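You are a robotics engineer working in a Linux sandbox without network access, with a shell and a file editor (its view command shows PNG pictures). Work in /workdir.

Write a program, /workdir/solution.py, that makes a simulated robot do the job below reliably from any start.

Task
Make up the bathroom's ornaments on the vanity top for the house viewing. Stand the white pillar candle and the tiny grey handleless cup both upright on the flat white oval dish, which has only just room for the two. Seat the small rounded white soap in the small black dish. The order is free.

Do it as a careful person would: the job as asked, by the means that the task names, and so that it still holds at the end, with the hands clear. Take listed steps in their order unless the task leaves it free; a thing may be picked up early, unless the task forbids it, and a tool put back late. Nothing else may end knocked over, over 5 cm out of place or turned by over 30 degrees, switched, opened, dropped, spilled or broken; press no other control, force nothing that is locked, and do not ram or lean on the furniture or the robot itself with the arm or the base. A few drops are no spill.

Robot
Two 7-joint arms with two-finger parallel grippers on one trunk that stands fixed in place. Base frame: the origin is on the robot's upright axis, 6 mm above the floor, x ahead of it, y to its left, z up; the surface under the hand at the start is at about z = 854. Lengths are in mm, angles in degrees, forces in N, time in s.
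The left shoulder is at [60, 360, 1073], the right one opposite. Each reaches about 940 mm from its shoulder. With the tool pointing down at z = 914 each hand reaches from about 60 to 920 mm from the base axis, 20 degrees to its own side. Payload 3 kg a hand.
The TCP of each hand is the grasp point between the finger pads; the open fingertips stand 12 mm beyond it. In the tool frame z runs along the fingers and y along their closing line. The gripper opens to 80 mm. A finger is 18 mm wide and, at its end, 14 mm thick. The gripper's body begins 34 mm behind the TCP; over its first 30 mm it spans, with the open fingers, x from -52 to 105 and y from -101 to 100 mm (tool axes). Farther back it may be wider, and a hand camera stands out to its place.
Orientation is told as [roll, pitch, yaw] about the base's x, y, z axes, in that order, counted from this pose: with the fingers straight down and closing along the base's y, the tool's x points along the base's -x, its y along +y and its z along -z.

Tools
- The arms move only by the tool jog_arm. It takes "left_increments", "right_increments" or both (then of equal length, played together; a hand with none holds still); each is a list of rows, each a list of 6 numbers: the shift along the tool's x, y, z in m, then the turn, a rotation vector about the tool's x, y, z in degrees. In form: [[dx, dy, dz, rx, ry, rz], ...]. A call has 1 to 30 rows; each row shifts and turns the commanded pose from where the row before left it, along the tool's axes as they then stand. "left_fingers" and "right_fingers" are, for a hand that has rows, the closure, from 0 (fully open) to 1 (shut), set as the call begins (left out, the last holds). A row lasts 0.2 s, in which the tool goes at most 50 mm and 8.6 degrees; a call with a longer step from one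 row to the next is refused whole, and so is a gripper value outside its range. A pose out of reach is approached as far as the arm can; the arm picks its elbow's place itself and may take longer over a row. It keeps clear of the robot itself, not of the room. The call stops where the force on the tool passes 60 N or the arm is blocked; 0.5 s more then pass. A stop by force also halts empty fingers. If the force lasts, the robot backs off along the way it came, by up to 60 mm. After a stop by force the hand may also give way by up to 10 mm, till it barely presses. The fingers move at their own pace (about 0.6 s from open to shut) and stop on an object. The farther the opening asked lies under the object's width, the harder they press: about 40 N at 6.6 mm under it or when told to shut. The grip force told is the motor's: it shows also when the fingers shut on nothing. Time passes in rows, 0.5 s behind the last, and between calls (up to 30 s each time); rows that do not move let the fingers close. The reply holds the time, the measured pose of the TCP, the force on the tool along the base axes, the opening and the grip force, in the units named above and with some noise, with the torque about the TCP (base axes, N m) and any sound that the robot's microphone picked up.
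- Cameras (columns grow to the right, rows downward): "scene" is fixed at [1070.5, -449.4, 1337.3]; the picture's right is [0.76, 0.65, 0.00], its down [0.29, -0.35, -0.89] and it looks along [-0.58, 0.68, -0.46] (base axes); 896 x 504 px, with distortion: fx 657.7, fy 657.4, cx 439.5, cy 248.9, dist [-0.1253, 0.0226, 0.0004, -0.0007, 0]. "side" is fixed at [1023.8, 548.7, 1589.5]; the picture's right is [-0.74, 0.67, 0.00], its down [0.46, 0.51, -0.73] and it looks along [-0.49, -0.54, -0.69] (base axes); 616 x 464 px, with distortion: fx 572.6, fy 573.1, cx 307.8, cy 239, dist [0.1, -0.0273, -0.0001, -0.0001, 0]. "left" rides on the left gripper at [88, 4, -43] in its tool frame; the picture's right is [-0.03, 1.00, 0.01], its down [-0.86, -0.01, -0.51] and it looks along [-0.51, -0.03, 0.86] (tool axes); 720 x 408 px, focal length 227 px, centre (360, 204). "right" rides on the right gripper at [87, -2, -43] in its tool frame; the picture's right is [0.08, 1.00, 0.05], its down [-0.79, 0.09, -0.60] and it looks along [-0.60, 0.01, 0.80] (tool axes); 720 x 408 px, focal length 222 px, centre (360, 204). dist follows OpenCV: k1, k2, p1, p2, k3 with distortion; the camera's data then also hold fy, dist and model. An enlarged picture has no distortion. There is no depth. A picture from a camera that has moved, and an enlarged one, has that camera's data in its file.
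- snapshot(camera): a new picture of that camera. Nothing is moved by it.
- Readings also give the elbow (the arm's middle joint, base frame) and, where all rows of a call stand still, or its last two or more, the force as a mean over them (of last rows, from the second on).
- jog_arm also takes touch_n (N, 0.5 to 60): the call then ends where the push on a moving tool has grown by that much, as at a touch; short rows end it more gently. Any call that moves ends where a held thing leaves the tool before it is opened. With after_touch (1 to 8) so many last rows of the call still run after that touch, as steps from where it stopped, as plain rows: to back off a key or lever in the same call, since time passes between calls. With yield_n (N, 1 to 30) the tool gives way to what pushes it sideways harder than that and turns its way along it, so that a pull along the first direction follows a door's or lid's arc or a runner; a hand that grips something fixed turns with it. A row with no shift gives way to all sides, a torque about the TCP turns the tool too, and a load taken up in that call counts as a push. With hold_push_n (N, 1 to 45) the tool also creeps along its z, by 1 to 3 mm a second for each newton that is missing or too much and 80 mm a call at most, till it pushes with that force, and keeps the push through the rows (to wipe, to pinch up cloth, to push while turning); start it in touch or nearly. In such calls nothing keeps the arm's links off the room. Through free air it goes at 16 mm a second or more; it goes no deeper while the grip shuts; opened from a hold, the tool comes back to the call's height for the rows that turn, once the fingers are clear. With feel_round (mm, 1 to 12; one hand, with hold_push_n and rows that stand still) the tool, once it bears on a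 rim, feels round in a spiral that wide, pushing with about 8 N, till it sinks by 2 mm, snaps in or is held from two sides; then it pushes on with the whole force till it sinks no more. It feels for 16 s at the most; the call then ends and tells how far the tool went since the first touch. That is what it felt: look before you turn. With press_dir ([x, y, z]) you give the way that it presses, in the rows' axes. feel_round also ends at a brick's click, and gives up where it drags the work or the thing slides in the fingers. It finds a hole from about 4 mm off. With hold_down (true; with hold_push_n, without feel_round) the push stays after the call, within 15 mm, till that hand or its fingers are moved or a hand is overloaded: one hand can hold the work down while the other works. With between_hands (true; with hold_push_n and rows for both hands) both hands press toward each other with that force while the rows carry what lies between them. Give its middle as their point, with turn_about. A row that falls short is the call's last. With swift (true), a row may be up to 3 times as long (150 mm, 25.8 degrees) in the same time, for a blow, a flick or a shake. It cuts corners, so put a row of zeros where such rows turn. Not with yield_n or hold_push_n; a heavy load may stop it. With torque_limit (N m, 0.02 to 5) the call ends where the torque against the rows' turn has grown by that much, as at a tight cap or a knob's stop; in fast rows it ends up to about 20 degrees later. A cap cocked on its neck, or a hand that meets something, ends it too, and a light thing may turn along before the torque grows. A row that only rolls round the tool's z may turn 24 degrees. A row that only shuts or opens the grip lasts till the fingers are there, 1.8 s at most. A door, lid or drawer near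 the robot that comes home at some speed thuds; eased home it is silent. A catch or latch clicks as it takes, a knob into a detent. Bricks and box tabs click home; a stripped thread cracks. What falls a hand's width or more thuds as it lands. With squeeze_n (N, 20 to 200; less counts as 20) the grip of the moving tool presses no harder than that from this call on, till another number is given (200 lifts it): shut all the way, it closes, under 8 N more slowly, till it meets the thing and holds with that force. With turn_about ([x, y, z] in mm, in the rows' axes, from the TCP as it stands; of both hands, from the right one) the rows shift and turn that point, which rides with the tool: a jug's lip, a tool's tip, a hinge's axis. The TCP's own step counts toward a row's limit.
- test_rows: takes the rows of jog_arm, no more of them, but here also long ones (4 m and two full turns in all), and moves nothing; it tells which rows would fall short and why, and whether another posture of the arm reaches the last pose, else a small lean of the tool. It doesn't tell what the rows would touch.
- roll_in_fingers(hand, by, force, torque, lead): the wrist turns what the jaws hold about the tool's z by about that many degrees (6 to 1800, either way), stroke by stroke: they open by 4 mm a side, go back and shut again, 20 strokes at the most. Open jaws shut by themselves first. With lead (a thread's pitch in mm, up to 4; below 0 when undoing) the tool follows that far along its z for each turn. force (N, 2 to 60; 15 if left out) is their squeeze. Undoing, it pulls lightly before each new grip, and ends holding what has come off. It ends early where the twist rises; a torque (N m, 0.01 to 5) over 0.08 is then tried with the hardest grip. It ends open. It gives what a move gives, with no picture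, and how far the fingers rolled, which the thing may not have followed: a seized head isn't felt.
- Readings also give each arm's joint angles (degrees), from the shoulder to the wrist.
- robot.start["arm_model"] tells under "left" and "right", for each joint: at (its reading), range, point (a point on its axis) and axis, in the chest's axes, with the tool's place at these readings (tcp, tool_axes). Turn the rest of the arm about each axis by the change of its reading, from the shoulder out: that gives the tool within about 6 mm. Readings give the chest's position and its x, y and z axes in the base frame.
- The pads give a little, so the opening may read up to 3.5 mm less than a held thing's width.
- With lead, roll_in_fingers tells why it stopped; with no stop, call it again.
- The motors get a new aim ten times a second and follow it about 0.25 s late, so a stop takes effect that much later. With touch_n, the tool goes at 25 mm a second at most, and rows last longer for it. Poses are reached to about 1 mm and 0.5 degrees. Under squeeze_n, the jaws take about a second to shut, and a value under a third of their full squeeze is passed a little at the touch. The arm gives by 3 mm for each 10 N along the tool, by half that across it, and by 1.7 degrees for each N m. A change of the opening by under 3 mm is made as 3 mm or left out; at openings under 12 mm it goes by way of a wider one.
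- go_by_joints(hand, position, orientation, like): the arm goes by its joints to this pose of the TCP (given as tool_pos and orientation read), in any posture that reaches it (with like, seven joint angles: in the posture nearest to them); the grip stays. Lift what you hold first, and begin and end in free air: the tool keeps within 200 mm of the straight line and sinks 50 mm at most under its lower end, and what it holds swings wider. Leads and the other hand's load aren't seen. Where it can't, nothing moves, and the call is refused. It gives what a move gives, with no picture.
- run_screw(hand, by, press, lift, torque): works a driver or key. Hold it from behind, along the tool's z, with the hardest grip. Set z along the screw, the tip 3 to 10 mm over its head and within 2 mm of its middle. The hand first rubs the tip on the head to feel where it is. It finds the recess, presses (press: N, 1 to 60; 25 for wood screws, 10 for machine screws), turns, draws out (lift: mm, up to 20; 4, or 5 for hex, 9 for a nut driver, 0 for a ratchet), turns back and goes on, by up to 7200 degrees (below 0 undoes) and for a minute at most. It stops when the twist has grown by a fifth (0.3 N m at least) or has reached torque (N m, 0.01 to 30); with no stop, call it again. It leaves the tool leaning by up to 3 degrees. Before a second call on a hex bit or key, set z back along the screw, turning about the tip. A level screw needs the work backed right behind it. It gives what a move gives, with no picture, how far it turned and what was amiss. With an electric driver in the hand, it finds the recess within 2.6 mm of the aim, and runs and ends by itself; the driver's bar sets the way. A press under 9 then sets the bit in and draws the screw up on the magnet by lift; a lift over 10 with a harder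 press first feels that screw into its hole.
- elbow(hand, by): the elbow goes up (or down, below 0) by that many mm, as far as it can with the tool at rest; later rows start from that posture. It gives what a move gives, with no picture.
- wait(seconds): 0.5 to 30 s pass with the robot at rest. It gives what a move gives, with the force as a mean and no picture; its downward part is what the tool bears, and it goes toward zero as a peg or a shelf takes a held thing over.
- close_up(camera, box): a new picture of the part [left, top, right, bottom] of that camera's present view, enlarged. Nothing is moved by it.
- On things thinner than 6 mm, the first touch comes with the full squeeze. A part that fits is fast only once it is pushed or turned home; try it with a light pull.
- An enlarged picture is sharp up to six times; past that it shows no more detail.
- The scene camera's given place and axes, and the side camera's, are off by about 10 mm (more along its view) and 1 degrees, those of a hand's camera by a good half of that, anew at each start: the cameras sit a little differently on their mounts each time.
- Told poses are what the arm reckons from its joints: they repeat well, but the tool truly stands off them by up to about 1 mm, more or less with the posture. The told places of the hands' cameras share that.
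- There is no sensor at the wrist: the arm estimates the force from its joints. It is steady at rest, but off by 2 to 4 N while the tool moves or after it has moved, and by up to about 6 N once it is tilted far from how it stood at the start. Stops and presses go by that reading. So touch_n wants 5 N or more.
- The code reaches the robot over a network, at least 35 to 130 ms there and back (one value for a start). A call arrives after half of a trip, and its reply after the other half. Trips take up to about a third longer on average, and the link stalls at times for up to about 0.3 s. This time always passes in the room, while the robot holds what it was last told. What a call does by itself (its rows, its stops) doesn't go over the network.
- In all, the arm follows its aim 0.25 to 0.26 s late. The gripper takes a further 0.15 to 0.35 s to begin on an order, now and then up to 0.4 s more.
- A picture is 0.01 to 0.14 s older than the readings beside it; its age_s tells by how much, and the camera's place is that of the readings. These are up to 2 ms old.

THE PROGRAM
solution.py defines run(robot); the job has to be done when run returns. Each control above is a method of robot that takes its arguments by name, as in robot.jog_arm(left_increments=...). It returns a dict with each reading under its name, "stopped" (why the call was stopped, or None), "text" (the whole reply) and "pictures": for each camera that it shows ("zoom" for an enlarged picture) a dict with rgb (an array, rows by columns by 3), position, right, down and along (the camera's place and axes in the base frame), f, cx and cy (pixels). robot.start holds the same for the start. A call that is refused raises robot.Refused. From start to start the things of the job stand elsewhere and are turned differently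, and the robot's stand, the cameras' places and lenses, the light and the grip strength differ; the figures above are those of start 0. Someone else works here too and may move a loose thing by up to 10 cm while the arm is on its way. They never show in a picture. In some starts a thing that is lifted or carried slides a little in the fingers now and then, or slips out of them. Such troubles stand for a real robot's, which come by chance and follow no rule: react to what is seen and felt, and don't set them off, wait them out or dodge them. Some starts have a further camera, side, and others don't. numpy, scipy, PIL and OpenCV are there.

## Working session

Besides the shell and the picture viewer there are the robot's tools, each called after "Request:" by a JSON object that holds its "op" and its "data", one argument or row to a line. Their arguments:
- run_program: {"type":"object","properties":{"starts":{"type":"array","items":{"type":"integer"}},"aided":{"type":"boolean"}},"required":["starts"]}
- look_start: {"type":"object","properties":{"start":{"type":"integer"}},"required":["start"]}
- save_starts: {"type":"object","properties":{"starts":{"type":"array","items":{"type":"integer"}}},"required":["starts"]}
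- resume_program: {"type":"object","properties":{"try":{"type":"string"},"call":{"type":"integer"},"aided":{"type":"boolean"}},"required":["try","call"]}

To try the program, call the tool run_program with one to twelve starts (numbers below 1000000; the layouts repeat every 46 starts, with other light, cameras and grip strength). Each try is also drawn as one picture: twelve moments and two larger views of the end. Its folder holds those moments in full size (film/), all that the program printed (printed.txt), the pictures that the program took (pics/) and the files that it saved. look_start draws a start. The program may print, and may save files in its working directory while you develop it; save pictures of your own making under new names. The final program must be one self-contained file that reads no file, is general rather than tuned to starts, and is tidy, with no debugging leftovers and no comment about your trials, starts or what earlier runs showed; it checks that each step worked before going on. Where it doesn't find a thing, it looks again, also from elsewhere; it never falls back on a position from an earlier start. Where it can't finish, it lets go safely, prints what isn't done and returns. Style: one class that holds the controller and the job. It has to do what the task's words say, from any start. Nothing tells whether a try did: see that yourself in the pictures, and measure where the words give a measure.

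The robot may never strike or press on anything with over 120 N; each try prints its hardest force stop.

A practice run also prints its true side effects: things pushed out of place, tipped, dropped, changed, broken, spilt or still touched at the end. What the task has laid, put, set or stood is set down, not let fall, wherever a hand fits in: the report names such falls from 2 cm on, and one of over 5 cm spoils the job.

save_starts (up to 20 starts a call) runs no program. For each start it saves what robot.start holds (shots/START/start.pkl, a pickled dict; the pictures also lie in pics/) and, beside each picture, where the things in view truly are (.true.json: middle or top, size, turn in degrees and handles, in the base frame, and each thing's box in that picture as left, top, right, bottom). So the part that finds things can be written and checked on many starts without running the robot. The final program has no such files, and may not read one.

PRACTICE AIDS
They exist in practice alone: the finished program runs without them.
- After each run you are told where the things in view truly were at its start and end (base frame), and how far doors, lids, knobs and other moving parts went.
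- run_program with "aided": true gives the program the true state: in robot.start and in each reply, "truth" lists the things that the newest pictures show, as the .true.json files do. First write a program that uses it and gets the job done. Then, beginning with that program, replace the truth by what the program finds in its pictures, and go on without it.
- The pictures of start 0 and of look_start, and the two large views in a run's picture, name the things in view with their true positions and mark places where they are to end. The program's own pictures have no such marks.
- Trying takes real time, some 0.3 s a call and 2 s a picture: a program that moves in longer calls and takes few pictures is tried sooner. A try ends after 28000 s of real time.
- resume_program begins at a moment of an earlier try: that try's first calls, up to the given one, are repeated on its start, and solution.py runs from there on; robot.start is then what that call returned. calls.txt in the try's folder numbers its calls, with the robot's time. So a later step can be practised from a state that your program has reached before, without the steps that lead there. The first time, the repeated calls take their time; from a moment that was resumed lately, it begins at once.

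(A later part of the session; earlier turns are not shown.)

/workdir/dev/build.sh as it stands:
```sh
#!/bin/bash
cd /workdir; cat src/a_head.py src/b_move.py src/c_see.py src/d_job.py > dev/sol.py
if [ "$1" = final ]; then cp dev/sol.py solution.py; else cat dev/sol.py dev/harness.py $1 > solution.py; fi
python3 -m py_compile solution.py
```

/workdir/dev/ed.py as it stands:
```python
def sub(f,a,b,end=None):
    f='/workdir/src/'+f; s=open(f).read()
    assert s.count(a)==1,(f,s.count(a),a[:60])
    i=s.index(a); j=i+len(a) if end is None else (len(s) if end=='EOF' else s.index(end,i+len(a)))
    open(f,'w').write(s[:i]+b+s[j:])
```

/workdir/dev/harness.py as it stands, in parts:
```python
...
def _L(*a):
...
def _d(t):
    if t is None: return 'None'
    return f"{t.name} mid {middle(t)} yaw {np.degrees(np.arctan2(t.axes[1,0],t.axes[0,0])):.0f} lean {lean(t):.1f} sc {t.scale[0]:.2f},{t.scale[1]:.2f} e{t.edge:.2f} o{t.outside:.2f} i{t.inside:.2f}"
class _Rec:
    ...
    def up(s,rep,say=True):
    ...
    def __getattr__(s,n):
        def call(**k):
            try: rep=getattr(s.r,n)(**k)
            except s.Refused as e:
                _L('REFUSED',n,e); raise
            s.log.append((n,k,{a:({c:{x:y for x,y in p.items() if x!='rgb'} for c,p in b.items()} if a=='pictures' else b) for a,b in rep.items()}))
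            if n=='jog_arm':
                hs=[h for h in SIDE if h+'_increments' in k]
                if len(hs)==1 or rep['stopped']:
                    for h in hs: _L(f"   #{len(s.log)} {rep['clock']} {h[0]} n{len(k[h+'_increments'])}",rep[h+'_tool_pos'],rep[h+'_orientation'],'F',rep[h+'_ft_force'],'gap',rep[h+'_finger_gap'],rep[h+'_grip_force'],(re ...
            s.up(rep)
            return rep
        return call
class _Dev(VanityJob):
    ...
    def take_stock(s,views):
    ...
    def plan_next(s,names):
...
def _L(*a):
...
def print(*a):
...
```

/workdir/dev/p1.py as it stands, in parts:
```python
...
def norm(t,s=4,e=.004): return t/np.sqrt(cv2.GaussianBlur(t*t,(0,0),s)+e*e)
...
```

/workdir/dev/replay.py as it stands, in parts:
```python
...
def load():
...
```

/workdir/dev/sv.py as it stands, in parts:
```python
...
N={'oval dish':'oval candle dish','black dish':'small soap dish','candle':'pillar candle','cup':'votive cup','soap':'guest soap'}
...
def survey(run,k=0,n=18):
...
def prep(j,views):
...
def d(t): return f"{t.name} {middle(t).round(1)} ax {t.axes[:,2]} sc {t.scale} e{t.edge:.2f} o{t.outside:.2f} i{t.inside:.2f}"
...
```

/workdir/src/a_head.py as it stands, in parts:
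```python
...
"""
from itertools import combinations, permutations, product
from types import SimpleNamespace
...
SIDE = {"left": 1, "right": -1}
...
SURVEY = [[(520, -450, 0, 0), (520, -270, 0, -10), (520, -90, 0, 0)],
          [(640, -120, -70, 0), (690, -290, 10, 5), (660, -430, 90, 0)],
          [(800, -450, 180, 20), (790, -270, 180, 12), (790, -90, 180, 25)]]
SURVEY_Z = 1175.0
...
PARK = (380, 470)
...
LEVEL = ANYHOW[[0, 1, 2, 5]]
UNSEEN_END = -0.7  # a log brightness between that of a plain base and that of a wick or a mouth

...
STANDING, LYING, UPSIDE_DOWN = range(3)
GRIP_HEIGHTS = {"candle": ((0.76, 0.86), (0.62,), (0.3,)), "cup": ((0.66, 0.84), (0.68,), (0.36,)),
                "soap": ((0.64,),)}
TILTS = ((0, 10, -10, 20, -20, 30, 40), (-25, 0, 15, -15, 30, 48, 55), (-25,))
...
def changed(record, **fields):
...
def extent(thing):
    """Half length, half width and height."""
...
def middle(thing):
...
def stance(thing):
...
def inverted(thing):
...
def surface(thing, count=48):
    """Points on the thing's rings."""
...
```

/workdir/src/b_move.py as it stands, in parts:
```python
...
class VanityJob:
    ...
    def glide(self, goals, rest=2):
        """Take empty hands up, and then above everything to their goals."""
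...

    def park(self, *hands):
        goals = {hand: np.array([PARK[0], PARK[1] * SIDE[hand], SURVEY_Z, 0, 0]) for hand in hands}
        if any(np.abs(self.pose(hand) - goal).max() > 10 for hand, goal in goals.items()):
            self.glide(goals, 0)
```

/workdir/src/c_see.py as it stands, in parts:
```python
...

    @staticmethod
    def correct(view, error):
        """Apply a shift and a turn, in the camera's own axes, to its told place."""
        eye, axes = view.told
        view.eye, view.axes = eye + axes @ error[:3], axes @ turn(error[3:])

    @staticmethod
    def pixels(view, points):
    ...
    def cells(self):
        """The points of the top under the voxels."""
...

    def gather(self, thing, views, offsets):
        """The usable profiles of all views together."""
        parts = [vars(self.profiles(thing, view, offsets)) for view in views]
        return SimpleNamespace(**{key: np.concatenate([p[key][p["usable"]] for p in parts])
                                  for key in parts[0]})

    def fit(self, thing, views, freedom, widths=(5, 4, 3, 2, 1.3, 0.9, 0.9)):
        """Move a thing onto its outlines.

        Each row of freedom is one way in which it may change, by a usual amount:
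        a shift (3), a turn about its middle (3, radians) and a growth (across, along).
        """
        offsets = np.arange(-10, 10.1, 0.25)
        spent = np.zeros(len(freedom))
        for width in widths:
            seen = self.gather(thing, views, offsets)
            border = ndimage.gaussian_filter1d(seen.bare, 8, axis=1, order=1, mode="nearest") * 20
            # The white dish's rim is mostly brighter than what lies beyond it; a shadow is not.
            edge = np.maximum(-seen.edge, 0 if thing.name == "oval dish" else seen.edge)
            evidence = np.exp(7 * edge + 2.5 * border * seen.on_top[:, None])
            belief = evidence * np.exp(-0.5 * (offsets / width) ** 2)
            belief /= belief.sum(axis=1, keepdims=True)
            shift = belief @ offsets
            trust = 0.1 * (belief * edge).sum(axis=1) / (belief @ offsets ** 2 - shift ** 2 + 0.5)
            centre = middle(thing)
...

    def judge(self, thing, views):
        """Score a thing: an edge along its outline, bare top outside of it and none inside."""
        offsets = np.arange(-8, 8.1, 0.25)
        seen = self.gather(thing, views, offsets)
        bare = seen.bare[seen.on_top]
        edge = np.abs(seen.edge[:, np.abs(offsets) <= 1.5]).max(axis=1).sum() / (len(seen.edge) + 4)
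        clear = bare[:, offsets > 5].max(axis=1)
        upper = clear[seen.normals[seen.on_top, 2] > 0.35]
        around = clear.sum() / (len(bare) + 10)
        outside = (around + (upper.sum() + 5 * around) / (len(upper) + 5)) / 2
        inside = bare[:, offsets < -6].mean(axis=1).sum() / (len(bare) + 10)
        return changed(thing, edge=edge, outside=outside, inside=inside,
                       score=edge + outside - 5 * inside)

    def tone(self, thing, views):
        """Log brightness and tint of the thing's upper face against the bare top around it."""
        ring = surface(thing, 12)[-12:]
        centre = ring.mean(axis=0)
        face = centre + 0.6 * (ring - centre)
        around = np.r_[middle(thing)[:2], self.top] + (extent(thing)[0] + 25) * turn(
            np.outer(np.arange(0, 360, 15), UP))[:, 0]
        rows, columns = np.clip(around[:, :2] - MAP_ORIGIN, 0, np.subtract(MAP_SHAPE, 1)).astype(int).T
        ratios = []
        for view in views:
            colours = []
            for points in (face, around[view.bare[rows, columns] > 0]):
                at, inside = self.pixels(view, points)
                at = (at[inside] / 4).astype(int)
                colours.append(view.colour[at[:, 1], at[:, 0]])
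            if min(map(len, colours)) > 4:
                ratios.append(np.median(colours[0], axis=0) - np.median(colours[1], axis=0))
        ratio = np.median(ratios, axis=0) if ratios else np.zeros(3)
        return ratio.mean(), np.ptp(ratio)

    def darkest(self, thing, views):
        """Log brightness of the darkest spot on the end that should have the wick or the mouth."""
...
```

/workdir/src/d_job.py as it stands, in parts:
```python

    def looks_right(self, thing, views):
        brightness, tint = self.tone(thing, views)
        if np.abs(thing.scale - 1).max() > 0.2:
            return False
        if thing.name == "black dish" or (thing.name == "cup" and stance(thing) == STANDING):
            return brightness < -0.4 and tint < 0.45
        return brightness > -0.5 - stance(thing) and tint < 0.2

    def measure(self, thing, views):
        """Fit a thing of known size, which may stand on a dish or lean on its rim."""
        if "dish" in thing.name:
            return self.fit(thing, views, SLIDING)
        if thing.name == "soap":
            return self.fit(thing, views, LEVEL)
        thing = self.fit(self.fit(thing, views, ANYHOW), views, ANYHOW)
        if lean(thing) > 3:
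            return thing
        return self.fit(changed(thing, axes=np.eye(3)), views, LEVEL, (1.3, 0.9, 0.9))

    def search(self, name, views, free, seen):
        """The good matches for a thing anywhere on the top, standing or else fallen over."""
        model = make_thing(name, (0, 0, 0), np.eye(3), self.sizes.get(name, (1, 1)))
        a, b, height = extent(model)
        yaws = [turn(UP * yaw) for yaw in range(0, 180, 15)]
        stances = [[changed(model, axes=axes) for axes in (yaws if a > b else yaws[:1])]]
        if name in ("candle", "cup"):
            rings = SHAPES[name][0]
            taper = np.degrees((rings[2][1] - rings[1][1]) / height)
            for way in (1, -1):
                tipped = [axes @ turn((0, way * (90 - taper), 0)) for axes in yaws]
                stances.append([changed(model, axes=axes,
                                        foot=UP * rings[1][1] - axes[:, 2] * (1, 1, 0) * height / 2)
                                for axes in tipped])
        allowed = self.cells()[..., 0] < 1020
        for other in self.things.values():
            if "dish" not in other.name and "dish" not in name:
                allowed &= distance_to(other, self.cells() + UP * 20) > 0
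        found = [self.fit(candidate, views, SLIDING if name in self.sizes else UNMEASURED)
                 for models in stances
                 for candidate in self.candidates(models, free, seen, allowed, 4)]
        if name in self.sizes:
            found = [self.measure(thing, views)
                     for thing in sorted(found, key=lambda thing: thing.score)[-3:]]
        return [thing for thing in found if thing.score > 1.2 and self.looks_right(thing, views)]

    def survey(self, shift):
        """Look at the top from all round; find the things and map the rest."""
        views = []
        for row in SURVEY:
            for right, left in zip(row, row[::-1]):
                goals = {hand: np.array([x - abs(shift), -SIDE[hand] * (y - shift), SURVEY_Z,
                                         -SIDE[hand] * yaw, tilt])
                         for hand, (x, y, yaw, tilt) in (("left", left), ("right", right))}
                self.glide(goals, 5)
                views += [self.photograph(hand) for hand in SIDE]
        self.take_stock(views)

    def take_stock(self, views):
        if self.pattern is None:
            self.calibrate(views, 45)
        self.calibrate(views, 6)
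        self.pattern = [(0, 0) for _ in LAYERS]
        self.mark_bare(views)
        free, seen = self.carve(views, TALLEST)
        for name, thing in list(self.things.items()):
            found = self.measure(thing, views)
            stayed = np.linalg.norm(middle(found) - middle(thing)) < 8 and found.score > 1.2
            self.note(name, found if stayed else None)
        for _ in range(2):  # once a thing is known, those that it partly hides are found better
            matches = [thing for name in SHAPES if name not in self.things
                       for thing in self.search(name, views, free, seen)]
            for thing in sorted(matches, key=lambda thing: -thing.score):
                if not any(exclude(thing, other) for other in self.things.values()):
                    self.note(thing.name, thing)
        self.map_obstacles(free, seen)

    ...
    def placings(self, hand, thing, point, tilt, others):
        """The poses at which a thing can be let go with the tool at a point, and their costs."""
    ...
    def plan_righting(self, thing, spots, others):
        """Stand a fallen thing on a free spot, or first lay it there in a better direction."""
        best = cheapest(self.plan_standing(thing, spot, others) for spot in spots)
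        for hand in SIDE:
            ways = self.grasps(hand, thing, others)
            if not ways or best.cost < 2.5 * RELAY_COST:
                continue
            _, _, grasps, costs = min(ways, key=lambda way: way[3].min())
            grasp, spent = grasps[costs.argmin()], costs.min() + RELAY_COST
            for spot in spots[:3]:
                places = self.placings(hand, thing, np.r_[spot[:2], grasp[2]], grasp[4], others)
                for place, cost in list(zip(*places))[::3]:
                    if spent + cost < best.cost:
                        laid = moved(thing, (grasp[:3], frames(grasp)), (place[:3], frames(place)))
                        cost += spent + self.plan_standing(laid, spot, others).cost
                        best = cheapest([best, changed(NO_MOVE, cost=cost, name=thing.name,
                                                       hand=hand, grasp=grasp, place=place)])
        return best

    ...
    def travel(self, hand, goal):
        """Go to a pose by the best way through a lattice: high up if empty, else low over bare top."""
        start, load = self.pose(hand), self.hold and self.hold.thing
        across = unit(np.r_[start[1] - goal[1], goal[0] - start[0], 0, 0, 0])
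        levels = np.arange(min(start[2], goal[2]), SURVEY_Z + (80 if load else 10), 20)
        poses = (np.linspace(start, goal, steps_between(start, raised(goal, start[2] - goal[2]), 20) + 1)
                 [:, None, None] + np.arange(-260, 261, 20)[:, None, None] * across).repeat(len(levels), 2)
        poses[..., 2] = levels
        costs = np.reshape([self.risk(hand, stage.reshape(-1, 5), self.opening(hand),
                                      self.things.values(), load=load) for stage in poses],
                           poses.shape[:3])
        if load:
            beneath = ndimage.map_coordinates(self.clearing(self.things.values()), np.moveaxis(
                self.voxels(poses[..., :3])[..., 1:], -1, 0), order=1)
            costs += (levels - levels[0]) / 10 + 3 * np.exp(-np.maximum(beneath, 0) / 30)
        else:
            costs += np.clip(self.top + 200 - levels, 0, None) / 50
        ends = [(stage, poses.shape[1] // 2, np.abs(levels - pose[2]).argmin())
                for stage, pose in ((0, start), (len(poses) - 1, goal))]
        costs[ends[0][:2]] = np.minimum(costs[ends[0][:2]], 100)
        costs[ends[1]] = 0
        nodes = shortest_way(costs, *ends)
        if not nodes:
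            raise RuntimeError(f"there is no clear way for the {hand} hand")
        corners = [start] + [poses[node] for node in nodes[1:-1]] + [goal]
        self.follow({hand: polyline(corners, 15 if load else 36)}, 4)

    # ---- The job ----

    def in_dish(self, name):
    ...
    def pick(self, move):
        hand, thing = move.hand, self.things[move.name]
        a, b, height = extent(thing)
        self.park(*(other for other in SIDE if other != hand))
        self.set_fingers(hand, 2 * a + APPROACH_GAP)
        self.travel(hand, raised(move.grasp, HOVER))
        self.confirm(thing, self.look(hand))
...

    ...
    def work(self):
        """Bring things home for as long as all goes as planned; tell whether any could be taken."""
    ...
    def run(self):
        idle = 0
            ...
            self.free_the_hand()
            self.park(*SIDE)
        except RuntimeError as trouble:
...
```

```bash
cd /workdir && python3 - <<'E'
import pickle,numpy as np,glob
np.set_printoptions(suppress=True,precision=0,linewidth=200)
for run in sorted(glob.glob('runs/009_*'))[:3]:
    s,log=pickle.load(open(run+'/calls.pkl','rb'))
    for h in ('left','right'): print(h,np.array(log[-1][2][h+'_tool_pos']),np.array(log[-1][2][h+'_joint angles']))
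E
cd dev && cat > e_.py <<'E'
from ed import sub
sub('a_head.py','from itertools','from contextlib import suppress\nfrom itertools')
sub('a_head.py','''GRIP_HEIGHTS = {"candle": ((0.76, 0.86), (0.62,), (0.3,)), "cup"''','''GRIP_HEIGHTS = {"candle": ((0.76, 0.86), (0.62,)), "cup"''')
sub('a_head.py','UNSEEN_END = -0.7','GOOD_MATCH = 1.2\nUNSEEN_END = -0.6')
sub('b_move.py','    def park(self, *hands):','''    def park(self):
        """Draw the empty hands back, and undo the twist that the upper arms gather at work."""
        goals = {hand: np.array([PARK[0], PARK[1] * side, SURVEY_Z, 0, 0]) for hand, side in SIDE.items()}
        self.glide(goals, 0)
        for hand, goal in goals.items():
            bearing = float(self.bearing(hand, goal))
            if abs(self.readings[f"{hand}_joint angles"][2]) > 15:
                with suppress(self.robot.Refused):
                    self.readings = self.robot.go_by_joints(
                        hand=hand, position=goal[:3].tolist(), orientation=[0, 0, 0],
                        like=[bearing, -45, 0, 145, 0, 80, -SIDE[hand] * bearing])
''',end='EOF')
sub('c_see.py','    def gather(','''    @staticmethod
    def gather(profiles):
        """The usable lines of several views' profiles together."""
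        return SimpleNamespace(**{key: np.concatenate([vars(part)[key][part.usable] for part in profiles])
                                  for key in vars(profiles[0])})

''',end='    def fit(')
sub('c_see.py','''            seen = self.gather(thing, views, offsets)
            border''','''            seen = self.gather([self.profiles(thing, view, offsets) for view in views])
            border''')
sub('c_see.py','    def judge(','''    def judge(self, thing, views):
        """Score a thing: an edge along its outline, bare top outside, none inside, a likely size.

        The worst views are left out, since something else may hide the thing from them.
        """
        offsets = np.arange(-8, 8.1, 0.25)

        def rate(*profiles):
            seen = self.gather(profiles)
            bare = seen.bare[seen.on_top]
            edges = np.abs(seen.edge[:, np.abs(offsets) <= 1.5]).max(axis=1)
            clear = bare[:, offsets > 5].max(axis=1)
            upper = clear[seen.normals[seen.on_top, 2] > 0.35]
            around = clear.sum() / (len(bare) + 10)
            return (edges.sum() / (len(edges) + 4),
                    (around + (upper.sum() + 5 * around) / (len(upper) + 5)) / 2,
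                    bare[:, offsets < -6].mean(axis=1).sum() / (len(bare) + 10))

        profiles = sorted((self.profiles(thing, view, offsets) for view in views),
                          key=lambda part: -sum(rate(part)[:2]))
        showing = sum(part.usable.sum() > 10 for part in profiles)
        edge, outside, _ = rate(*profiles[:int(0.68 * showing) + 1])
        inside = rate(*profiles)[2]
        oddness = np.maximum(np.abs(thing.scale - 1) - (0.04, 0.07), 0).sum()
        return changed(thing, edge=edge, outside=outside, inside=inside, score=edge + outside - 5 * inside - 2.5 * oddness)

''',end='    def tone(')
sub('d_job.py','    def looks_right(','''    def right_way_round(self, thing, views):
        if thing.name != "cup" and stance(thing) == STANDING:
            return True
        return self.darkest(thing, views) < self.darkest(inverted(thing), views)

    def looks_right(self, thing, views):
        brightness, tint = self.tone(thing, views)
        dark = thing.name in ("black dish", "cup")
        return ((stance(thing) != STANDING or (brightness < -0.48) == dark)
                and tint < (0.4 if dark else 0.2) and self.right_way_round(thing, views))

''',end='    def measure(')
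sub('d_job.py','''        allowed = self.cells()[..., 0] < 1020''','''        if name == "cup":
            stances.append([inverted(model)])
        allowed = self.cells()[..., 0] < 1020''')
sub('d_job.py','''        if name in self.sizes:
            found = [self.measure(thing, views)
                     for thing in sorted(found, key=lambda thing: thing.score)[-3:]]
        return [thing for thing in found if thing.score > 1.2 and''','''        if name in self.sizes:
            found = [self.measure(thing, views)
                     for thing in sorted(found, key=lambda thing: thing.score)[-5:]]
        return [thing for thing in found if thing.score > GOOD_MATCH and''')
sub('d_job.py','''            stayed = np.linalg.norm(middle(found) - middle(thing)) < 8 and found.score > 1.2
''','''            stayed = (np.linalg.norm(middle(found) - middle(thing)) < 8 and found.score > GOOD_MATCH
                      and self.right_way_round(found, views))
''')
sub('d_job.py','''        views = []
        for row in SURVEY:''','''        self.park()
        views = []
        for row in SURVEY:''')
sub('d_job.py','''            for spot in spots[:3]:
                places = self.placings(hand, thing, np.r_[spot[:2], grasp[2]], grasp[4], others)
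''','''            height, tilt = grasp[[2, 4]]
            if stance(thing) == UPSIDE_DOWN:
                height, tilt = self.top + extent(thing)[0] + 4, max(TILTS[LYING])
            for spot in spots[:3]:
                places = self.placings(hand, thing, np.r_[spot[:2], height], tilt, others)
''')
sub('d_job.py','''15 if load else 36)}, 4)
''','''15 if load else 36)}, 4)
        with suppress(self.robot.Refused):
            self.readings = self.robot.elbow(hand=hand, by=100)
''')
sub('d_job.py','self.park(*(other for other in SIDE if other != hand))','self.park()')
sub('d_job.py','self.park(*SIDE)','self.park()')
E
python3 e_.py && python3 - <<'E'
s=open('harness.py').read()
s=s.replace("            s.up(rep)\n            return rep","            if n in('elbow','go_by_joints'):\n                h=k['hand']; _L(f\"   #{len(s.log)} {rep['clock']} {n} {h[0]}\",s.job.readings[h+'_joint angles'],'->',rep[h+'_joint angles'],np.subtract(rep[h+'_tool_pos'],s.job.readings[h+'_tool_pos']),rep['stopped'])\n            s.up(rep)\n            return rep")
s=s.replace("i{t.inside:.2f}\"","i{t.inside:.2f} s{t.score:.2f}\"")
open('harness.py','w').write(s)
E
./build.sh dev/chaos1.py
```

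```text
left [ 380.  470. 1174.] [-17. -40.  -1. 140.  -1.  80. -18.]
right [ 379. -469. 1176.] [-139.   58.  141.  138.  -32.   93.   16.]
left [ 380.  471. 1176.] [-79. -58.  40. 138.  33.  93. -54.]
right [ 381. -471. 1175.] [-31. -41.   9. 140.   6.  80. -25.]
left [ 380.  470. 1175.] [-55. -46.  26. 140.  19.  84. -38.]
right [ 380. -470. 1175.] [-42. -43.  17. 140.  12.  82. -31.]
```

```bash
cd /workdir && sed -i 's/like=\[bearing, -45, 0, 145, 0, 80/like=[bearing, -40, 0, 140, 0, 80/' src/b_move.py && dev/build.sh dev/chaos1.py && rm -rf runs/004_* runs/005_*
```

```text
(no output)
```

Request:
{"op": "run_program", "data": {
  "starts": [16,17,18,19],
  "aided": true
}}

```text
start 16: the program crashed; ended at 0 s after 0 calls; force stops 0; side effects: none; picture: runs/011_start16/film.png
truly, at the start (base frame, mm): pillar candle middle [584.0, -296.0, 895.0], turned -81.0 degrees; oval candle dish middle [594.0, -98.0, 863.0], turned 32.0 degrees; votive cup middle [570.0, 394.0, 883.0], turned 13.0 degrees; guest soap middle [716.0, -401.0, 876.0], turned 140.0 degrees; guest soap dish top [731.0, -202.0, 861.0], turned 180.0 degrees; shower gel bottle flip lid middle [574.0, 121.0, 1038.0], turned to -0.0 degrees (shut 0.0, open 150.0); shampoo cap middle [663.0, 244.0, 1068.0], turned 60.0 degrees; shower gel bottle middle [574.0, 121.0, 945.0], turned 52.0 degrees; shampoo bottle middle [663.0, 244.0, 965.0], turned 60.0 degrees; small soap dish middle [731.0, -202.0, 863.0], turned 180.0 degrees
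truly, at the end (base frame, mm): pillar candle middle [584.0, -296.0, 895.0], turned -81.0 degrees; oval candle dish middle [594.0, -98.0, 863.0], turned 32.0 degrees; votive cup middle [570.0, 394.0, 883.0], turned 13.0 degrees; guest soap middle [716.0, -401.0, 876.0], turned 140.0 degrees; guest soap dish top [731.0, -202.0, 861.0], turned 180.0 degrees; shower gel bottle flip lid middle [574.0, 121.0, 1038.0], turned to -0.0 degrees (shut 0.0, open 150.0); shampoo cap middle [663.0, 244.0, 1068.0], turned 60.0 degrees; shower gel bottle middle [574.0, 121.0, 945.0], turned 52.0 degrees; shampoo bottle middle [663.0, 244.0, 965.0], turned 60.0 degrees; small soap dish middle [731.0, -202.0, 863.0], turned 180.0 degrees
truly, parts that move: shower gel bottle flip lid turns from 0 (shut) to 150 (open) degrees: -0 at the start, -0 to -0 on the way, -0 at the end
Traceback (most recent call last):
  File "solution.py", line 1307, in run
    r=_Rec(robot); j=r.job=_Dev(r)
  File "solution.py", line 1241, in __init__
    def __init__(s,r): s.r=r; s.start=r.start; s.Refused=r.Refused; s.log=[]; s.truth={}; s.job=None; s.up(r.start,False)
                                                                                                      ~~~~^^^^^^^^^^^^^^^
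  File "solution.py", line 1246, in up
    s.seen=getattr(s,'seen',{}); k=s.seen.setdefault(t['name'],[])
                                   ^^^^^^^^^^^^^^^^^
AttributeError: 'function' object has no attribute 'setdefault'

start 17: the program crashed; ended at 0 s after 0 calls; force stops 0; side effects: none; picture: runs/011_start17/film.png
truly, at the start (base frame, mm): pillar candle middle [610.0, -163.0, 898.0], turned 94.0 degrees; oval candle dish middle [765.0, 119.0, 866.0], turned 51.0 degrees; votive cup middle [659.0, 201.0, 886.0], turned -24.0 degrees; guest soap middle [568.0, -408.0, 879.0], turned -9.0 degrees; guest soap dish top [667.0, -43.0, 864.0], turned 11.0 degrees; lid middle [752.0, -378.0, 1100.0], turned -58.0 degrees; cleaner bottle middle [752.0, -378.0, 984.0], turned -58.0 degrees; toilet roll middle [705.0, 415.0, 910.0], turned 33.0 degrees; toilet roll middle [781.0, -204.0, 910.0], turned -168.0 degrees; measuring jug middle [874.0, 397.0, 933.0], turned -26.0 degrees; small soap dish middle [667.0, -43.0, 866.0], turned 11.0 degrees
truly, at the end (base frame, mm): pillar candle middle [610.0, -163.0, 898.0], turned 94.0 degrees; oval candle dish middle [765.0, 119.0, 866.0], turned 51.0 degrees; votive cup middle [659.0, 201.0, 886.0], turned -24.0 degrees; guest soap middle [568.0, -408.0, 879.0], turned -9.0 degrees; guest soap dish top [667.0, -43.0, 864.0], turned 11.0 degrees; lid middle [752.0, -378.0, 1100.0], turned -58.0 degrees; cleaner bottle middle [752.0, -378.0, 984.0], turned -58.0 degrees; toilet roll middle [705.0, 415.0, 910.0], turned 33.0 degrees; toilet roll middle [781.0, -204.0, 910.0], turned -168.0 degrees; measuring jug middle [874.0, 397.0, 933.0], turned -26.0 degrees; small soap dish middle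 [667.0, -43.0, 866.0], turned 11.0 degrees
Traceback (most recent call last):
  File "solution.py", line 1307, in run
    r=_Rec(robot); j=r.job=_Dev(r)
  File "solution.py", line 1241, in __init__
    def __init__(s,r): s.r=r; s.start=r.start; s.Refused=r.Refused; s.log=[]; s.truth={}; s.job=None; s.up(r.start,False)
                                                                                                      ~~~~^^^^^^^^^^^^^^^
  File "solution.py", line 1246, in up
    s.seen=getattr(s,'seen',{}); k=s.seen.setdefault(t['name'],[])
                                   ^^^^^^^^^^^^^^^^^
AttributeError: 'function' object has no attribute 'setdefault'

start 18: the program crashed; ended at 0 s after 0 calls; force stops 0; side effects: none; picture: runs/011_start18/film.png
truly, at the start (base frame, mm): pillar candle middle [607.0, 121.0, 889.0], turned -7.0 degrees; oval candle dish middle [776.0, 187.0, 856.0], turned -97.0 degrees; votive cup middle [602.0, -108.0, 876.0], turned -2.0 degrees; guest soap middle [738.0, -422.0, 869.0], turned -169.0 degrees; guest soap dish top [719.0, -39.0, 854.0], turned -171.0 degrees; shampoo cap middle [657.0, -264.0, 1061.0], turned 22.0 degrees; shampoo bottle middle [657.0, -264.0, 958.0], turned 22.0 degrees; small soap dish middle [719.0, -39.0, 856.0], turned -171.0 degrees
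truly, at the end (base frame, mm): pillar candle middle [607.0, 121.0, 889.0], turned -7.0 degrees; oval candle dish middle [776.0, 187.0, 856.0], turned -97.0 degrees; votive cup middle [602.0, -108.0, 876.0], turned -2.0 degrees; guest soap middle [738.0, -422.0, 869.0], turned -169.0 degrees; guest soap dish top [719.0, -39.0, 854.0], turned -171.0 degrees; shampoo cap middle [657.0, -264.0, 1061.0], turned 22.0 degrees; shampoo bottle middle [657.0, -264.0, 958.0], turned 22.0 degrees; small soap dish middle [719.0, -39.0, 856.0], turned -171.0 degrees
Traceback (most recent call last):
  File "solution.py", line 1307, in run
    r=_Rec(robot); j=r.job=_Dev(r)
  File "solution.py", line 1241, in __init__
    def __init__(s,r): s.r=r; s.start=r.start; s.Refused=r.Refused; s.log=[]; s.truth={}; s.job=None; s.up(r.start,False)
                                                                                                      ~~~~^^^^^^^^^^^^^^^
  File "solution.py", line 1246, in up
    s.seen=getattr(s,'seen',{}); k=s.seen.setdefault(t['name'],[])
                                   ^^^^^^^^^^^^^^^^^
AttributeError: 'function' object has no attribute 'setdefault'

start 19: the program crashed; ended at 0 s after 0 calls; force stops 0; side effects: none; picture: runs/011_start19/film.png
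truly, at the start (base frame, mm): pillar candle middle [684.0, 11.0, 891.0], turned 8.0 degrees; oval candle dish middle [653.0, 192.0, 859.0], turned 155.0 degrees; votive cup middle [559.0, 445.0, 879.0], turned 120.0 degrees; guest soap middle [596.0, -137.0, 872.0], turned 72.0 degrees; guest soap dish top [569.0, 66.0, 857.0], turned -169.0 degrees; toilet roll middle [664.0, -270.0, 902.0], turned 32.0 degrees; small soap dish middle [569.0, 66.0, 859.0], turned -169.0 degrees; wide-tooth comb middle [889.0, -33.0, 855.0], turned 130.0 degrees
truly, at the end (base frame, mm): pillar candle middle [684.0, 11.0, 891.0], turned 8.0 degrees; oval candle dish middle [653.0, 192.0, 859.0], turned 155.0 degrees; votive cup middle [559.0, 445.0, 879.0], turned 120.0 degrees; guest soap middle [596.0, -137.0, 872.0], turned 72.0 degrees; guest soap dish top [569.0, 66.0, 857.0], turned -169.0 degrees; toilet roll middle [664.0, -270.0, 902.0], turned 32.0 degrees; small soap dish middle [569.0, 66.0, 859.0], turned -169.0 degrees; wide-tooth comb middle [889.0, -33.0, 855.0], turned 130.0 degrees
Traceback (most recent call last):
  File "solution.py", line 1307, in run
    r=_Rec(robot); j=r.job=_Dev(r)
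  File "solution.py", line 1241, in __init__
    def __init__(s,r): s.r=r; s.start=r.start; s.Refused=r.Refused; s.log=[]; s.truth={}; s.job=None; s.up(r.start,False)
                                                                                                      ~~~~^^^^^^^^^^^^^^^
  File "solution.py", line 1246, in up
    s.seen=getattr(s,'seen',{}); k=s.seen.setdefault(t['name'],[])
                                   ^^^^^^^^^^^^^^^^^
AttributeError: 'function' object has no attribute 'setdefault'
```

```bash
cd /workdir && rm -rf runs/011_* && sed -i "s/s.seen=getattr(s,'seen',{}); //; s/s.job=None; s.up/s.job=None; s.seen={}; s.up/" dev/harness.py && dev/build.sh dev/chaos1.py && python3 dev/replay.py runs/010_start16 | tail -3; cd dev; cat > x8.py <<'E'
from sv import *
import time
j,views,T=survey('010_start16',0); j.take_stock(views); old=j
for k in (1,4):
    j,views,T=survey('010_start16',k); j.things,j.sizes=dict(old.things),dict(old.sizes); t=time.time(); j.take_stock(views); print(k,time.time()-t)
    for n,t in j.things.items(): print(' ',d(t),middle(t)-T[N[n]]['centre'],T[N[n]]['tilt'])
    print(j.plan_next(['cup']))
E
python3 x8.py
```

```text
   #2 2.1 r n1 [480.3, -319.6, 1174.4] [0.0, -0.1, -0.1] F [1.7, 1.4, 0.4] gap 80.1 0.0  
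TROUBLE Looking again: the left hand fell short: None.

1 22.781200885772705
  black dish [ 731.3 -202.3  862.5] ax [0. 0. 1.] sc [1.   0.97] e0.91 o0.97 i0.00 [ 0.26 -0.31 -0.48] 0
  oval dish [594.5 -97.6 862.6] ax [0. 0. 1.] sc [1.   0.98] e0.83 o0.93 i0.00 [ 0.54  0.36 -0.42] 0
  candle [ 584.3 -296.3  893.4] ax [0. 0. 1.] sc [1.01 1.01] e0.71 o0.97 i0.02 [ 0.34 -0.35 -1.64] 0
  soap [ 716.9 -401.5  873.8] ax [0. 0. 1.] sc [1.04 0.99] e0.64 o0.97 i0.00 [ 0.86 -0.54 -2.2 ] 0Traceback (most recent call last):
  File "/workdir/dev/x8.py", line 7, in <module>
    print(j.plan_next(['cup']))
          ~~~~~~~~~~~^^^^^^^^^
  File "sol.py", line 1006, in plan_next
    plans[name, done] = self.plan_thing(self.things[name], others)
                                        ~~~~~~~~~~~^^^^^^
KeyError: 'cup'
```

```bash
cd /workdir/dev; cat > x8.py <<'E'
from sv import *
j,views,T=survey('010_start16',1); free,seen=prep(j,views); j.sizes['cup']=np.array([1,.98])
f=j.fit
def g(t,*a):
    r=f(t,*a)
    if np.linalg.norm(middle(r)-T['votive cup']['centre'])<30: print(len(a[1]),t.axes[:,2],d(r),round(r.score,2),np.array([*j.tone(r,views),j.darkest(r,views),j.darkest(inverted(r),views)]))
    return r
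j.fit=g; print(len(j.search('cup',views,free,seen)),T['votive cup']['centre'])
E
python3 x8.py
```

```text
3 [0.   1.   0.05] cup [649.2  39.7 877.2] ax [0.05 1.   0.05] sc [1.   0.98] e0.67 o0.94 i0.00 1.61 [-0.21  0.03 -0.57 -1.72]
3 [-0.   -1.    0.05] cup [649.6  43.8 877.2] ax [-0.17 -0.98  0.05] sc [1.   0.98] e0.78 o0.95 i0.00 1.73 [-0.8   0.52 -1.81 -0.64]
3 [-0. -0. -1.] cup [647.7  36.3 883.1] ax [ 0.  0. -1.] sc [1.   0.98] e0.52 o0.84 i0.07 1.02 [-0.54  0.16 -0.6  -0.39]
6 [ 0.  0. -1.] cup [650.1  38.2 878.6] ax [ 0.04 -0.18 -0.98] sc [1.   0.98] e0.54 o0.88 i0.04 1.24 [-0.61  0.03 -0.6  -0.37]
6 [ 0.04 -0.18 -0.98] cup [649.9  39.8 877.6] ax [ 0.19 -0.31 -0.93] sc [1.   0.98] e0.55 o0.79 i0.01 1.32 [-0.65  0.03 -0.6  -0.45]
6 [0.05 1.   0.05] cup [649.6  40.5 876.4] ax [ 0.12  0.98 -0.16] sc [1.   0.98] e0.71 o0.94 i0.00 1.65 [-0.21  0.05 -0.6  -1.78]
6 [ 0.12  0.98 -0.16] cup [649.6  40.6 876.6] ax [ 0.13  0.97 -0.18] sc [1.   0.98] e0.71 o0.94 i0.00 1.65 [-0.21  0.03 -0.6  -1.78]
6 [-0.17 -0.98  0.05] cup [649.7  43.8 876.9] ax [-0.17 -0.98  0.06] sc [1.   0.98] e0.78 o0.95 i0.00 1.72 [-0.8   0.52 -1.81 -0.64]
6 [-0.17 -0.98  0.06] cup [649.7  43.8 876.9] ax [-0.17 -0.98  0.06] sc [1.   0.98] e0.78 o0.95 i0.00 1.73 [-0.8   0.52 -1.81 -0.64]
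1 [650.0, 44.0, 877.0]
```

```bash
cd /workdir/dev; cat > e_.py <<'E'
from ed import sub
sub('c_see.py','''        ring = surface(thing, 12)[-12:]
        centre = ring.mean(axis=0)
        face = centre + 0.6 * (ring - centre)
''','''        crown = np.array(sorted(surface(thing, 12), key=lambda point: point[2])[-12:])
        face = 0.6 * crown + 0.4 * crown.mean(axis=0)
''')
E
python3 e_.py; ./build.sh dev/chaos1.py; cat > x8.py <<'E'
from sv import *
import time
j,views,T=survey('010_start16',0); j.take_stock(views); old=j
for k in (1,4):
    j,views,T=survey('010_start16',k); j.things,j.sizes=dict(old.things),dict(old.sizes); t=time.time(); j.take_stock(views); print(k,time.time()-t)
    for n,t in j.things.items(): print(' ',d(t),middle(t)-T[N[n]]['centre'],T[N[n]]['tilt'])
    print(j.plan_next(['cup']))
E
python3 x8.py
```

```text
1 17.499860525131226
  black dish [ 731.3 -202.3  862.5] ax [0. 0. 1.] sc [1.   0.97] e0.91 o0.97 i0.00 [ 0.26 -0.31 -0.48] 0
  oval dish [594.5 -97.6 862.6] ax [0. 0. 1.] sc [1.   0.98] e0.83 o0.93 i0.00 [ 0.54  0.36 -0.42] 0
  candle [ 584.3 -296.3  893.4] ax [0. 0. 1.] sc [1.01 1.01] e0.71 o0.97 i0.02 [ 0.34 -0.35 -1.64] 0
  soap [ 716.9 -401.5  873.8] ax [0. 0. 1.] sc [1.04 0.99] e0.64 o0.97 i0.00 [ 0.86 -0.54 -2.2 ] 0
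  cup [649.7  43.8 876.8] ax [-0.17 -0.98  0.06] sc [1.   0.99] e0.78 o0.95 i0.00 [-0.34 -0.16 -0.21] 86
namespace(cost=np.float64(6.662505849018573), name='cup', hand='right', grasp=array([648.1 ,  34.71, 880.34,  80.29, -15.  ]), foot=array([621.5 ,  25.5 , 857.61]), place=None, final=False)
4 24.118813514709473
  black dish [ 731.2 -202.3  862.5] ax [0. 0. 1.] sc [1.   0.97] e0.92 o0.98 i0.00 [ 0.21 -0.33 -0.48] 0
  oval dish [594.6 -97.7 862.6] ax [0. 0. 1.] sc [1.   0.98] e0.79 o0.73 i0.00 [ 0.62  0.34 -0.42] 0
  soap [ 716.8 -401.7  873.6] ax [0. 0. 1.] sc [1.04 0.99] e0.65 o0.98 i0.00 [ 0.77 -0.68 -2.37] 0
  cup [619.  -79.8 886.2] ax [ 0.01  0.   -1.  ] sc [1.   0.99] e0.79 o0.88 i0.00 [-0.03  0.19 -0.78] 180
  candle [ 605.1 -216.   880.8] ax [ 0.75  0.66 -0.01] sc [1.01 1.01] e0.67 o0.95 i0.00 [-0.89 -1.05 -1.17] 90
namespace(cost=np.float64(20.48526973874455), name='cup', hand='left', grasp=array([618.93, -79.82, 893.44,  40.46, -25.  ]), foot=None, place=array([ 713.5 ,   21.5 ,  881.71, -120.  ,   55.  ]), final=False)
```

```bash
cd /workdir/dev; cat >> chaos1.py <<'E'
_Base2=_Dev
class _Dev(_Base2):
    flipped=False
    def plan_next(s,names):
        c=s.things.get('cup')
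        if c and stance(c)==UPSIDE_DOWN: s.flipped=True
        if c and stance(c)==LYING and not s.flipped and s.things['oval dish'].foot[0]<700:
            _L('CHAOS invert'); s.things['cup']=inverted(c)
        return super().plan_next(names)
E
./build.sh dev/chaos1.py
```

```text
(no output)
```

Request:
{"op": "run_program", "data": {
  "starts": [16,17,18,19],
  "aided": true
}}

```text
start 16: the program ran to its end; ended at 1017 s after 1396 calls; force stops 0; side effects: votive tipped; picture: runs/012_start16/film.png
truly, at the start (base frame, mm): pillar candle middle [584.0, -296.0, 895.0], turned -81.0 degrees; oval candle dish middle [594.0, -98.0, 863.0], turned 32.0 degrees; votive cup middle [570.0, 394.0, 883.0], turned 13.0 degrees; guest soap middle [716.0, -401.0, 876.0], turned 140.0 degrees; guest soap dish top [731.0, -202.0, 861.0], turned 180.0 degrees; shower gel bottle flip lid middle [574.0, 121.0, 1038.0], turned to -0.0 degrees (shut 0.0, open 150.0); shampoo cap middle [663.0, 244.0, 1068.0], turned 60.0 degrees; shower gel bottle middle [574.0, 121.0, 945.0], turned 52.0 degrees; shampoo bottle middle [663.0, 244.0, 965.0], turned 60.0 degrees; small soap dish middle [731.0, -202.0, 863.0], turned 180.0 degrees
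truly, at the end (base frame, mm): pillar candle middle [576.0, -110.0, 899.0], turned 151.0 degrees; oval candle dish middle [594.0, -98.0, 863.0], turned 32.0 degrees; votive cup middle [646.0, 152.0, 877.0], turned -11.0 degrees; guest soap middle [729.0, -202.0, 880.0], turned 143.0 degrees; guest soap dish top [731.0, -202.0, 861.0], turned 180.0 degrees; fan switch middle [157.0, -757.0, 1190.0], turned to -7.0 degrees (shut -7.0, open 7.0); shampoo cap middle [663.0, 244.0, 1068.0], turned 60.0 degrees; shower gel bottle flip lid middle [574.0, 121.0, 1038.0], turned to -0.0 degrees (shut 0.0, open 150.0); shampoo bottle middle [663.0, 244.0, 965.0], turned 60.0 degrees
truly, parts that move: shower gel bottle flip lid turns from 0 (shut) to 150 (open) degrees: -0 at the start, -0 to -0 on the way, -0 at the end; fan switch turns from -7 (shut) to 7 (open) degrees: -7 at the start, -7 to -7 on the way, -7 at the end; hair dryer switch slides from 0 (shut) to 18 (open) mm: -0 at the start, -0 to -0 on the way, -0 at the end; top left vanity drawer slides from 0 (shut) to 615 (open) mm: 0 at the start, 0 to 0 on the way, 0 at the end; second left vanity drawer slides from 0 (shut) to 615 (open) mm: 0 at the start, 0 to 0 on the way, 0 at the end; top right vanity drawer slides from 0 (shut) to 615 (open) mm: 0 at the start, 0 to 0 on the way, 0 at the end; second right vanity drawer slides from 0 (shut) to 615 (open) mm: 0 at the start, 0 to 0 on the way, 0 at the end
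Looking again: toppled.
Looking again: toppled.
Looking again: the candle is not where it should be.
Looking again: the cup found nothing to stand on.
Not done: the cup is not on the oval dish; the cup was not found.

start 17: the program ran to its end; ended at 835 s after 1182 calls; force stops 0; side effects: none; picture: runs/012_start17/film.png
truly, at the start (base frame, mm): pillar candle middle [610.0, -163.0, 898.0], turned 94.0 degrees; oval candle dish middle [765.0, 119.0, 866.0], turned 51.0 degrees; votive cup middle [659.0, 201.0, 886.0], turned -24.0 degrees; guest soap middle [568.0, -408.0, 879.0], turned -9.0 degrees; guest soap dish top [667.0, -43.0, 864.0], turned 11.0 degrees; lid middle [752.0, -378.0, 1100.0], turned -58.0 degrees; cleaner bottle middle [752.0, -378.0, 984.0], turned -58.0 degrees; toilet roll middle [705.0, 415.0, 910.0], turned 33.0 degrees; toilet roll middle [781.0, -204.0, 910.0], turned -168.0 degrees; measuring jug middle [874.0, 397.0, 933.0], turned -26.0 degrees; small soap dish middle [667.0, -43.0, 866.0], turned 11.0 degrees
truly, at the end (base frame, mm): pillar candle middle [779.0, 136.0, 902.0], turned -50.0 degrees; oval candle dish middle [765.0, 119.0, 866.0], turned 51.0 degrees; votive cup middle [746.0, 96.0, 890.0], turned 170.0 degrees; guest soap middle [668.0, -42.0, 883.0], turned -11.0 degrees; guest soap dish top [667.0, -43.0, 864.0], turned 11.0 degrees; fan switch middle [181.0, -765.0, 1193.0], turned to -7.0 degrees (shut -7.0, open 7.0); lid middle [752.0, -378.0, 1100.0], turned -58.0 degrees; toilet roll middle [705.0, 415.0, 910.0], turned 33.0 degrees; cleaner bottle middle [752.0, -378.0, 984.0], turned -58.0 degrees
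truly, parts that move: fan switch turns from -7 (shut) to 7 (open) degrees: -7 at the start, -7 to -7 on the way, -7 at the end; hair dryer switch slides from 0 (shut) to 18 (open) mm: -0 at the start, -0 to -0 on the way, -0 at the end; top left vanity drawer slides from 0 (shut) to 615 (open) mm: 0 at the start, 0 to 0 on the way, 0 at the end; second left vanity drawer slides from 0 (shut) to 615 (open) mm: 0 at the start, 0 to 0 on the way, 0 at the end; top right vanity drawer slides from 0 (shut) to 615 (open) mm: 0 at the start, 0 to 0 on the way, 0 at the end; third left vanity drawer slides from 0 (shut) to 615 (open) mm: 0 at the start, 0 to 0 on the way, 0 at the end; second right vanity drawer slides from 0 (shut) to 615 (open) mm: 0 at the start, 0 to 0 on the way, 0 at the end
Looking again: toppled.
Looking again: the cup is not where it should be.
Looking again: toppled.

start 18: the program ran to its end; ended at 888 s after 1185 calls; force stops 0; side effects: none; picture: runs/012_start18/film.png
truly, at the start (base frame, mm): pillar candle middle [607.0, 121.0, 889.0], turned -7.0 degrees; oval candle dish middle [776.0, 187.0, 856.0], turned -97.0 degrees; votive cup middle [602.0, -108.0, 876.0], turned -2.0 degrees; guest soap middle [738.0, -422.0, 869.0], turned -169.0 degrees; guest soap dish top [719.0, -39.0, 854.0], turned -171.0 degrees; shampoo cap middle [657.0, -264.0, 1061.0], turned 22.0 degrees; shampoo bottle middle [657.0, -264.0, 958.0], turned 22.0 degrees; small soap dish middle [719.0, -39.0, 856.0], turned -171.0 degrees
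truly, at the end (base frame, mm): pillar candle middle [773.0, 164.0, 893.0], turned 35.0 degrees; oval candle dish middle [777.0, 186.0, 856.0], turned -97.0 degrees; votive cup middle [781.0, 216.0, 880.0], turned 132.0 degrees; guest soap middle [719.0, -39.0, 873.0], turned 174.0 degrees; guest soap dish top [719.0, -39.0, 854.0], turned -171.0 degrees; shampoo cap middle [657.0, -264.0, 1061.0], turned 22.0 degrees; shampoo bottle middle [657.0, -264.0, 958.0], turned 22.0 degrees
truly, parts that move: hair dryer switch slides from 0 (shut) to 18 (open) mm: -0 at the start, -0 to -0 on the way, -0 at the end; spray bottle trigger turns from 0 (shut) to 20 (open) degrees: -0 at the start, -0 to -0 on the way, -0 at the end; top left vanity drawer slides from 0 (shut) to 615 (open) mm: 0 at the start, 0 to 0 on the way, 0 at the end; second left vanity drawer slides from 0 (shut) to 615 (open) mm: 0 at the start, 0 to 0 on the way, 0 at the end; fan switch turns from -7 (shut) to 7 (open) degrees: -7 at the start, -7 to -7 on the way, -7 at the end; top right vanity drawer slides from 0 (shut) to 615 (open) mm: 0 at the start, 0 to 0 on the way, 0 at the end; second right vanity drawer slides from 0 (shut) to 615 (open) mm: 0 at the start, 0 to 0 on the way, 0 at the end; third left vanity drawer slides from 0 (shut) to 615 (open) mm: 0 at the start, 0 to 0 on the way, 0 at the end
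Looking again: the cup is not where it should be.
Looking again: toppled.
Looking again: toppled.

start 19: the program ran to its end; ended at 1029 s after 1520 calls; force stops 0; side effects: none; picture: runs/012_start19/film.png
truly, at the start (base frame, mm): pillar candle middle [684.0, 11.0, 891.0], turned 8.0 degrees; oval candle dish middle [653.0, 192.0, 859.0], turned 155.0 degrees; votive cup middle [559.0, 445.0, 879.0], turned 120.0 degrees; guest soap middle [596.0, -137.0, 872.0], turned 72.0 degrees; guest soap dish top [569.0, 66.0, 857.0], turned -169.0 degrees; toilet roll middle [664.0, -270.0, 902.0], turned 32.0 degrees; small soap dish middle [569.0, 66.0, 859.0], turned -169.0 degrees; wide-tooth comb middle [889.0, -33.0, 855.0], turned 130.0 degrees
truly, at the end (base frame, mm): pillar candle middle [673.0, 183.0, 895.0], turned 59.0 degrees; oval candle dish middle [652.0, 193.0, 859.0], turned 155.0 degrees; votive cup middle [626.0, 205.0, 883.0], turned -2.0 degrees; guest soap middle [570.0, 64.0, 876.0], turned 72.0 degrees; guest soap dish top [568.0, 66.0, 857.0], turned -169.0 degrees; fan switch middle [268.0, -712.0, 1186.0], turned to -7.0 degrees (shut -7.0, open 7.0); toilet roll middle [664.0, -270.0, 902.0], turned 32.0 degrees
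truly, parts that move: fan switch turns from -7 (shut) to 7 (open) degrees: -7 at the start, -7 to -7 on the way, -7 at the end; hair dryer switch slides from 0 (shut) to 18 (open) mm: -0 at the start, -0 to -0 on the way, -0 at the end; top right vanity drawer slides from 0 (shut) to 615 (open) mm: 0 at the start, 0 to 0 on the way, 0 at the end; top left vanity drawer slides from 0 (shut) to 615 (open) mm: 0 at the start, 0 to 0 on the way, 0 at the end; second left vanity drawer slides from 0 (shut) to 615 (open) mm: 0 at the start, 0 to 0 on the way, 0 at the end
Looking again: the cup is not where it should be.
Looking again: toppled.
Looking again: the cup is not where it should be.
Looking again: toppled.
```

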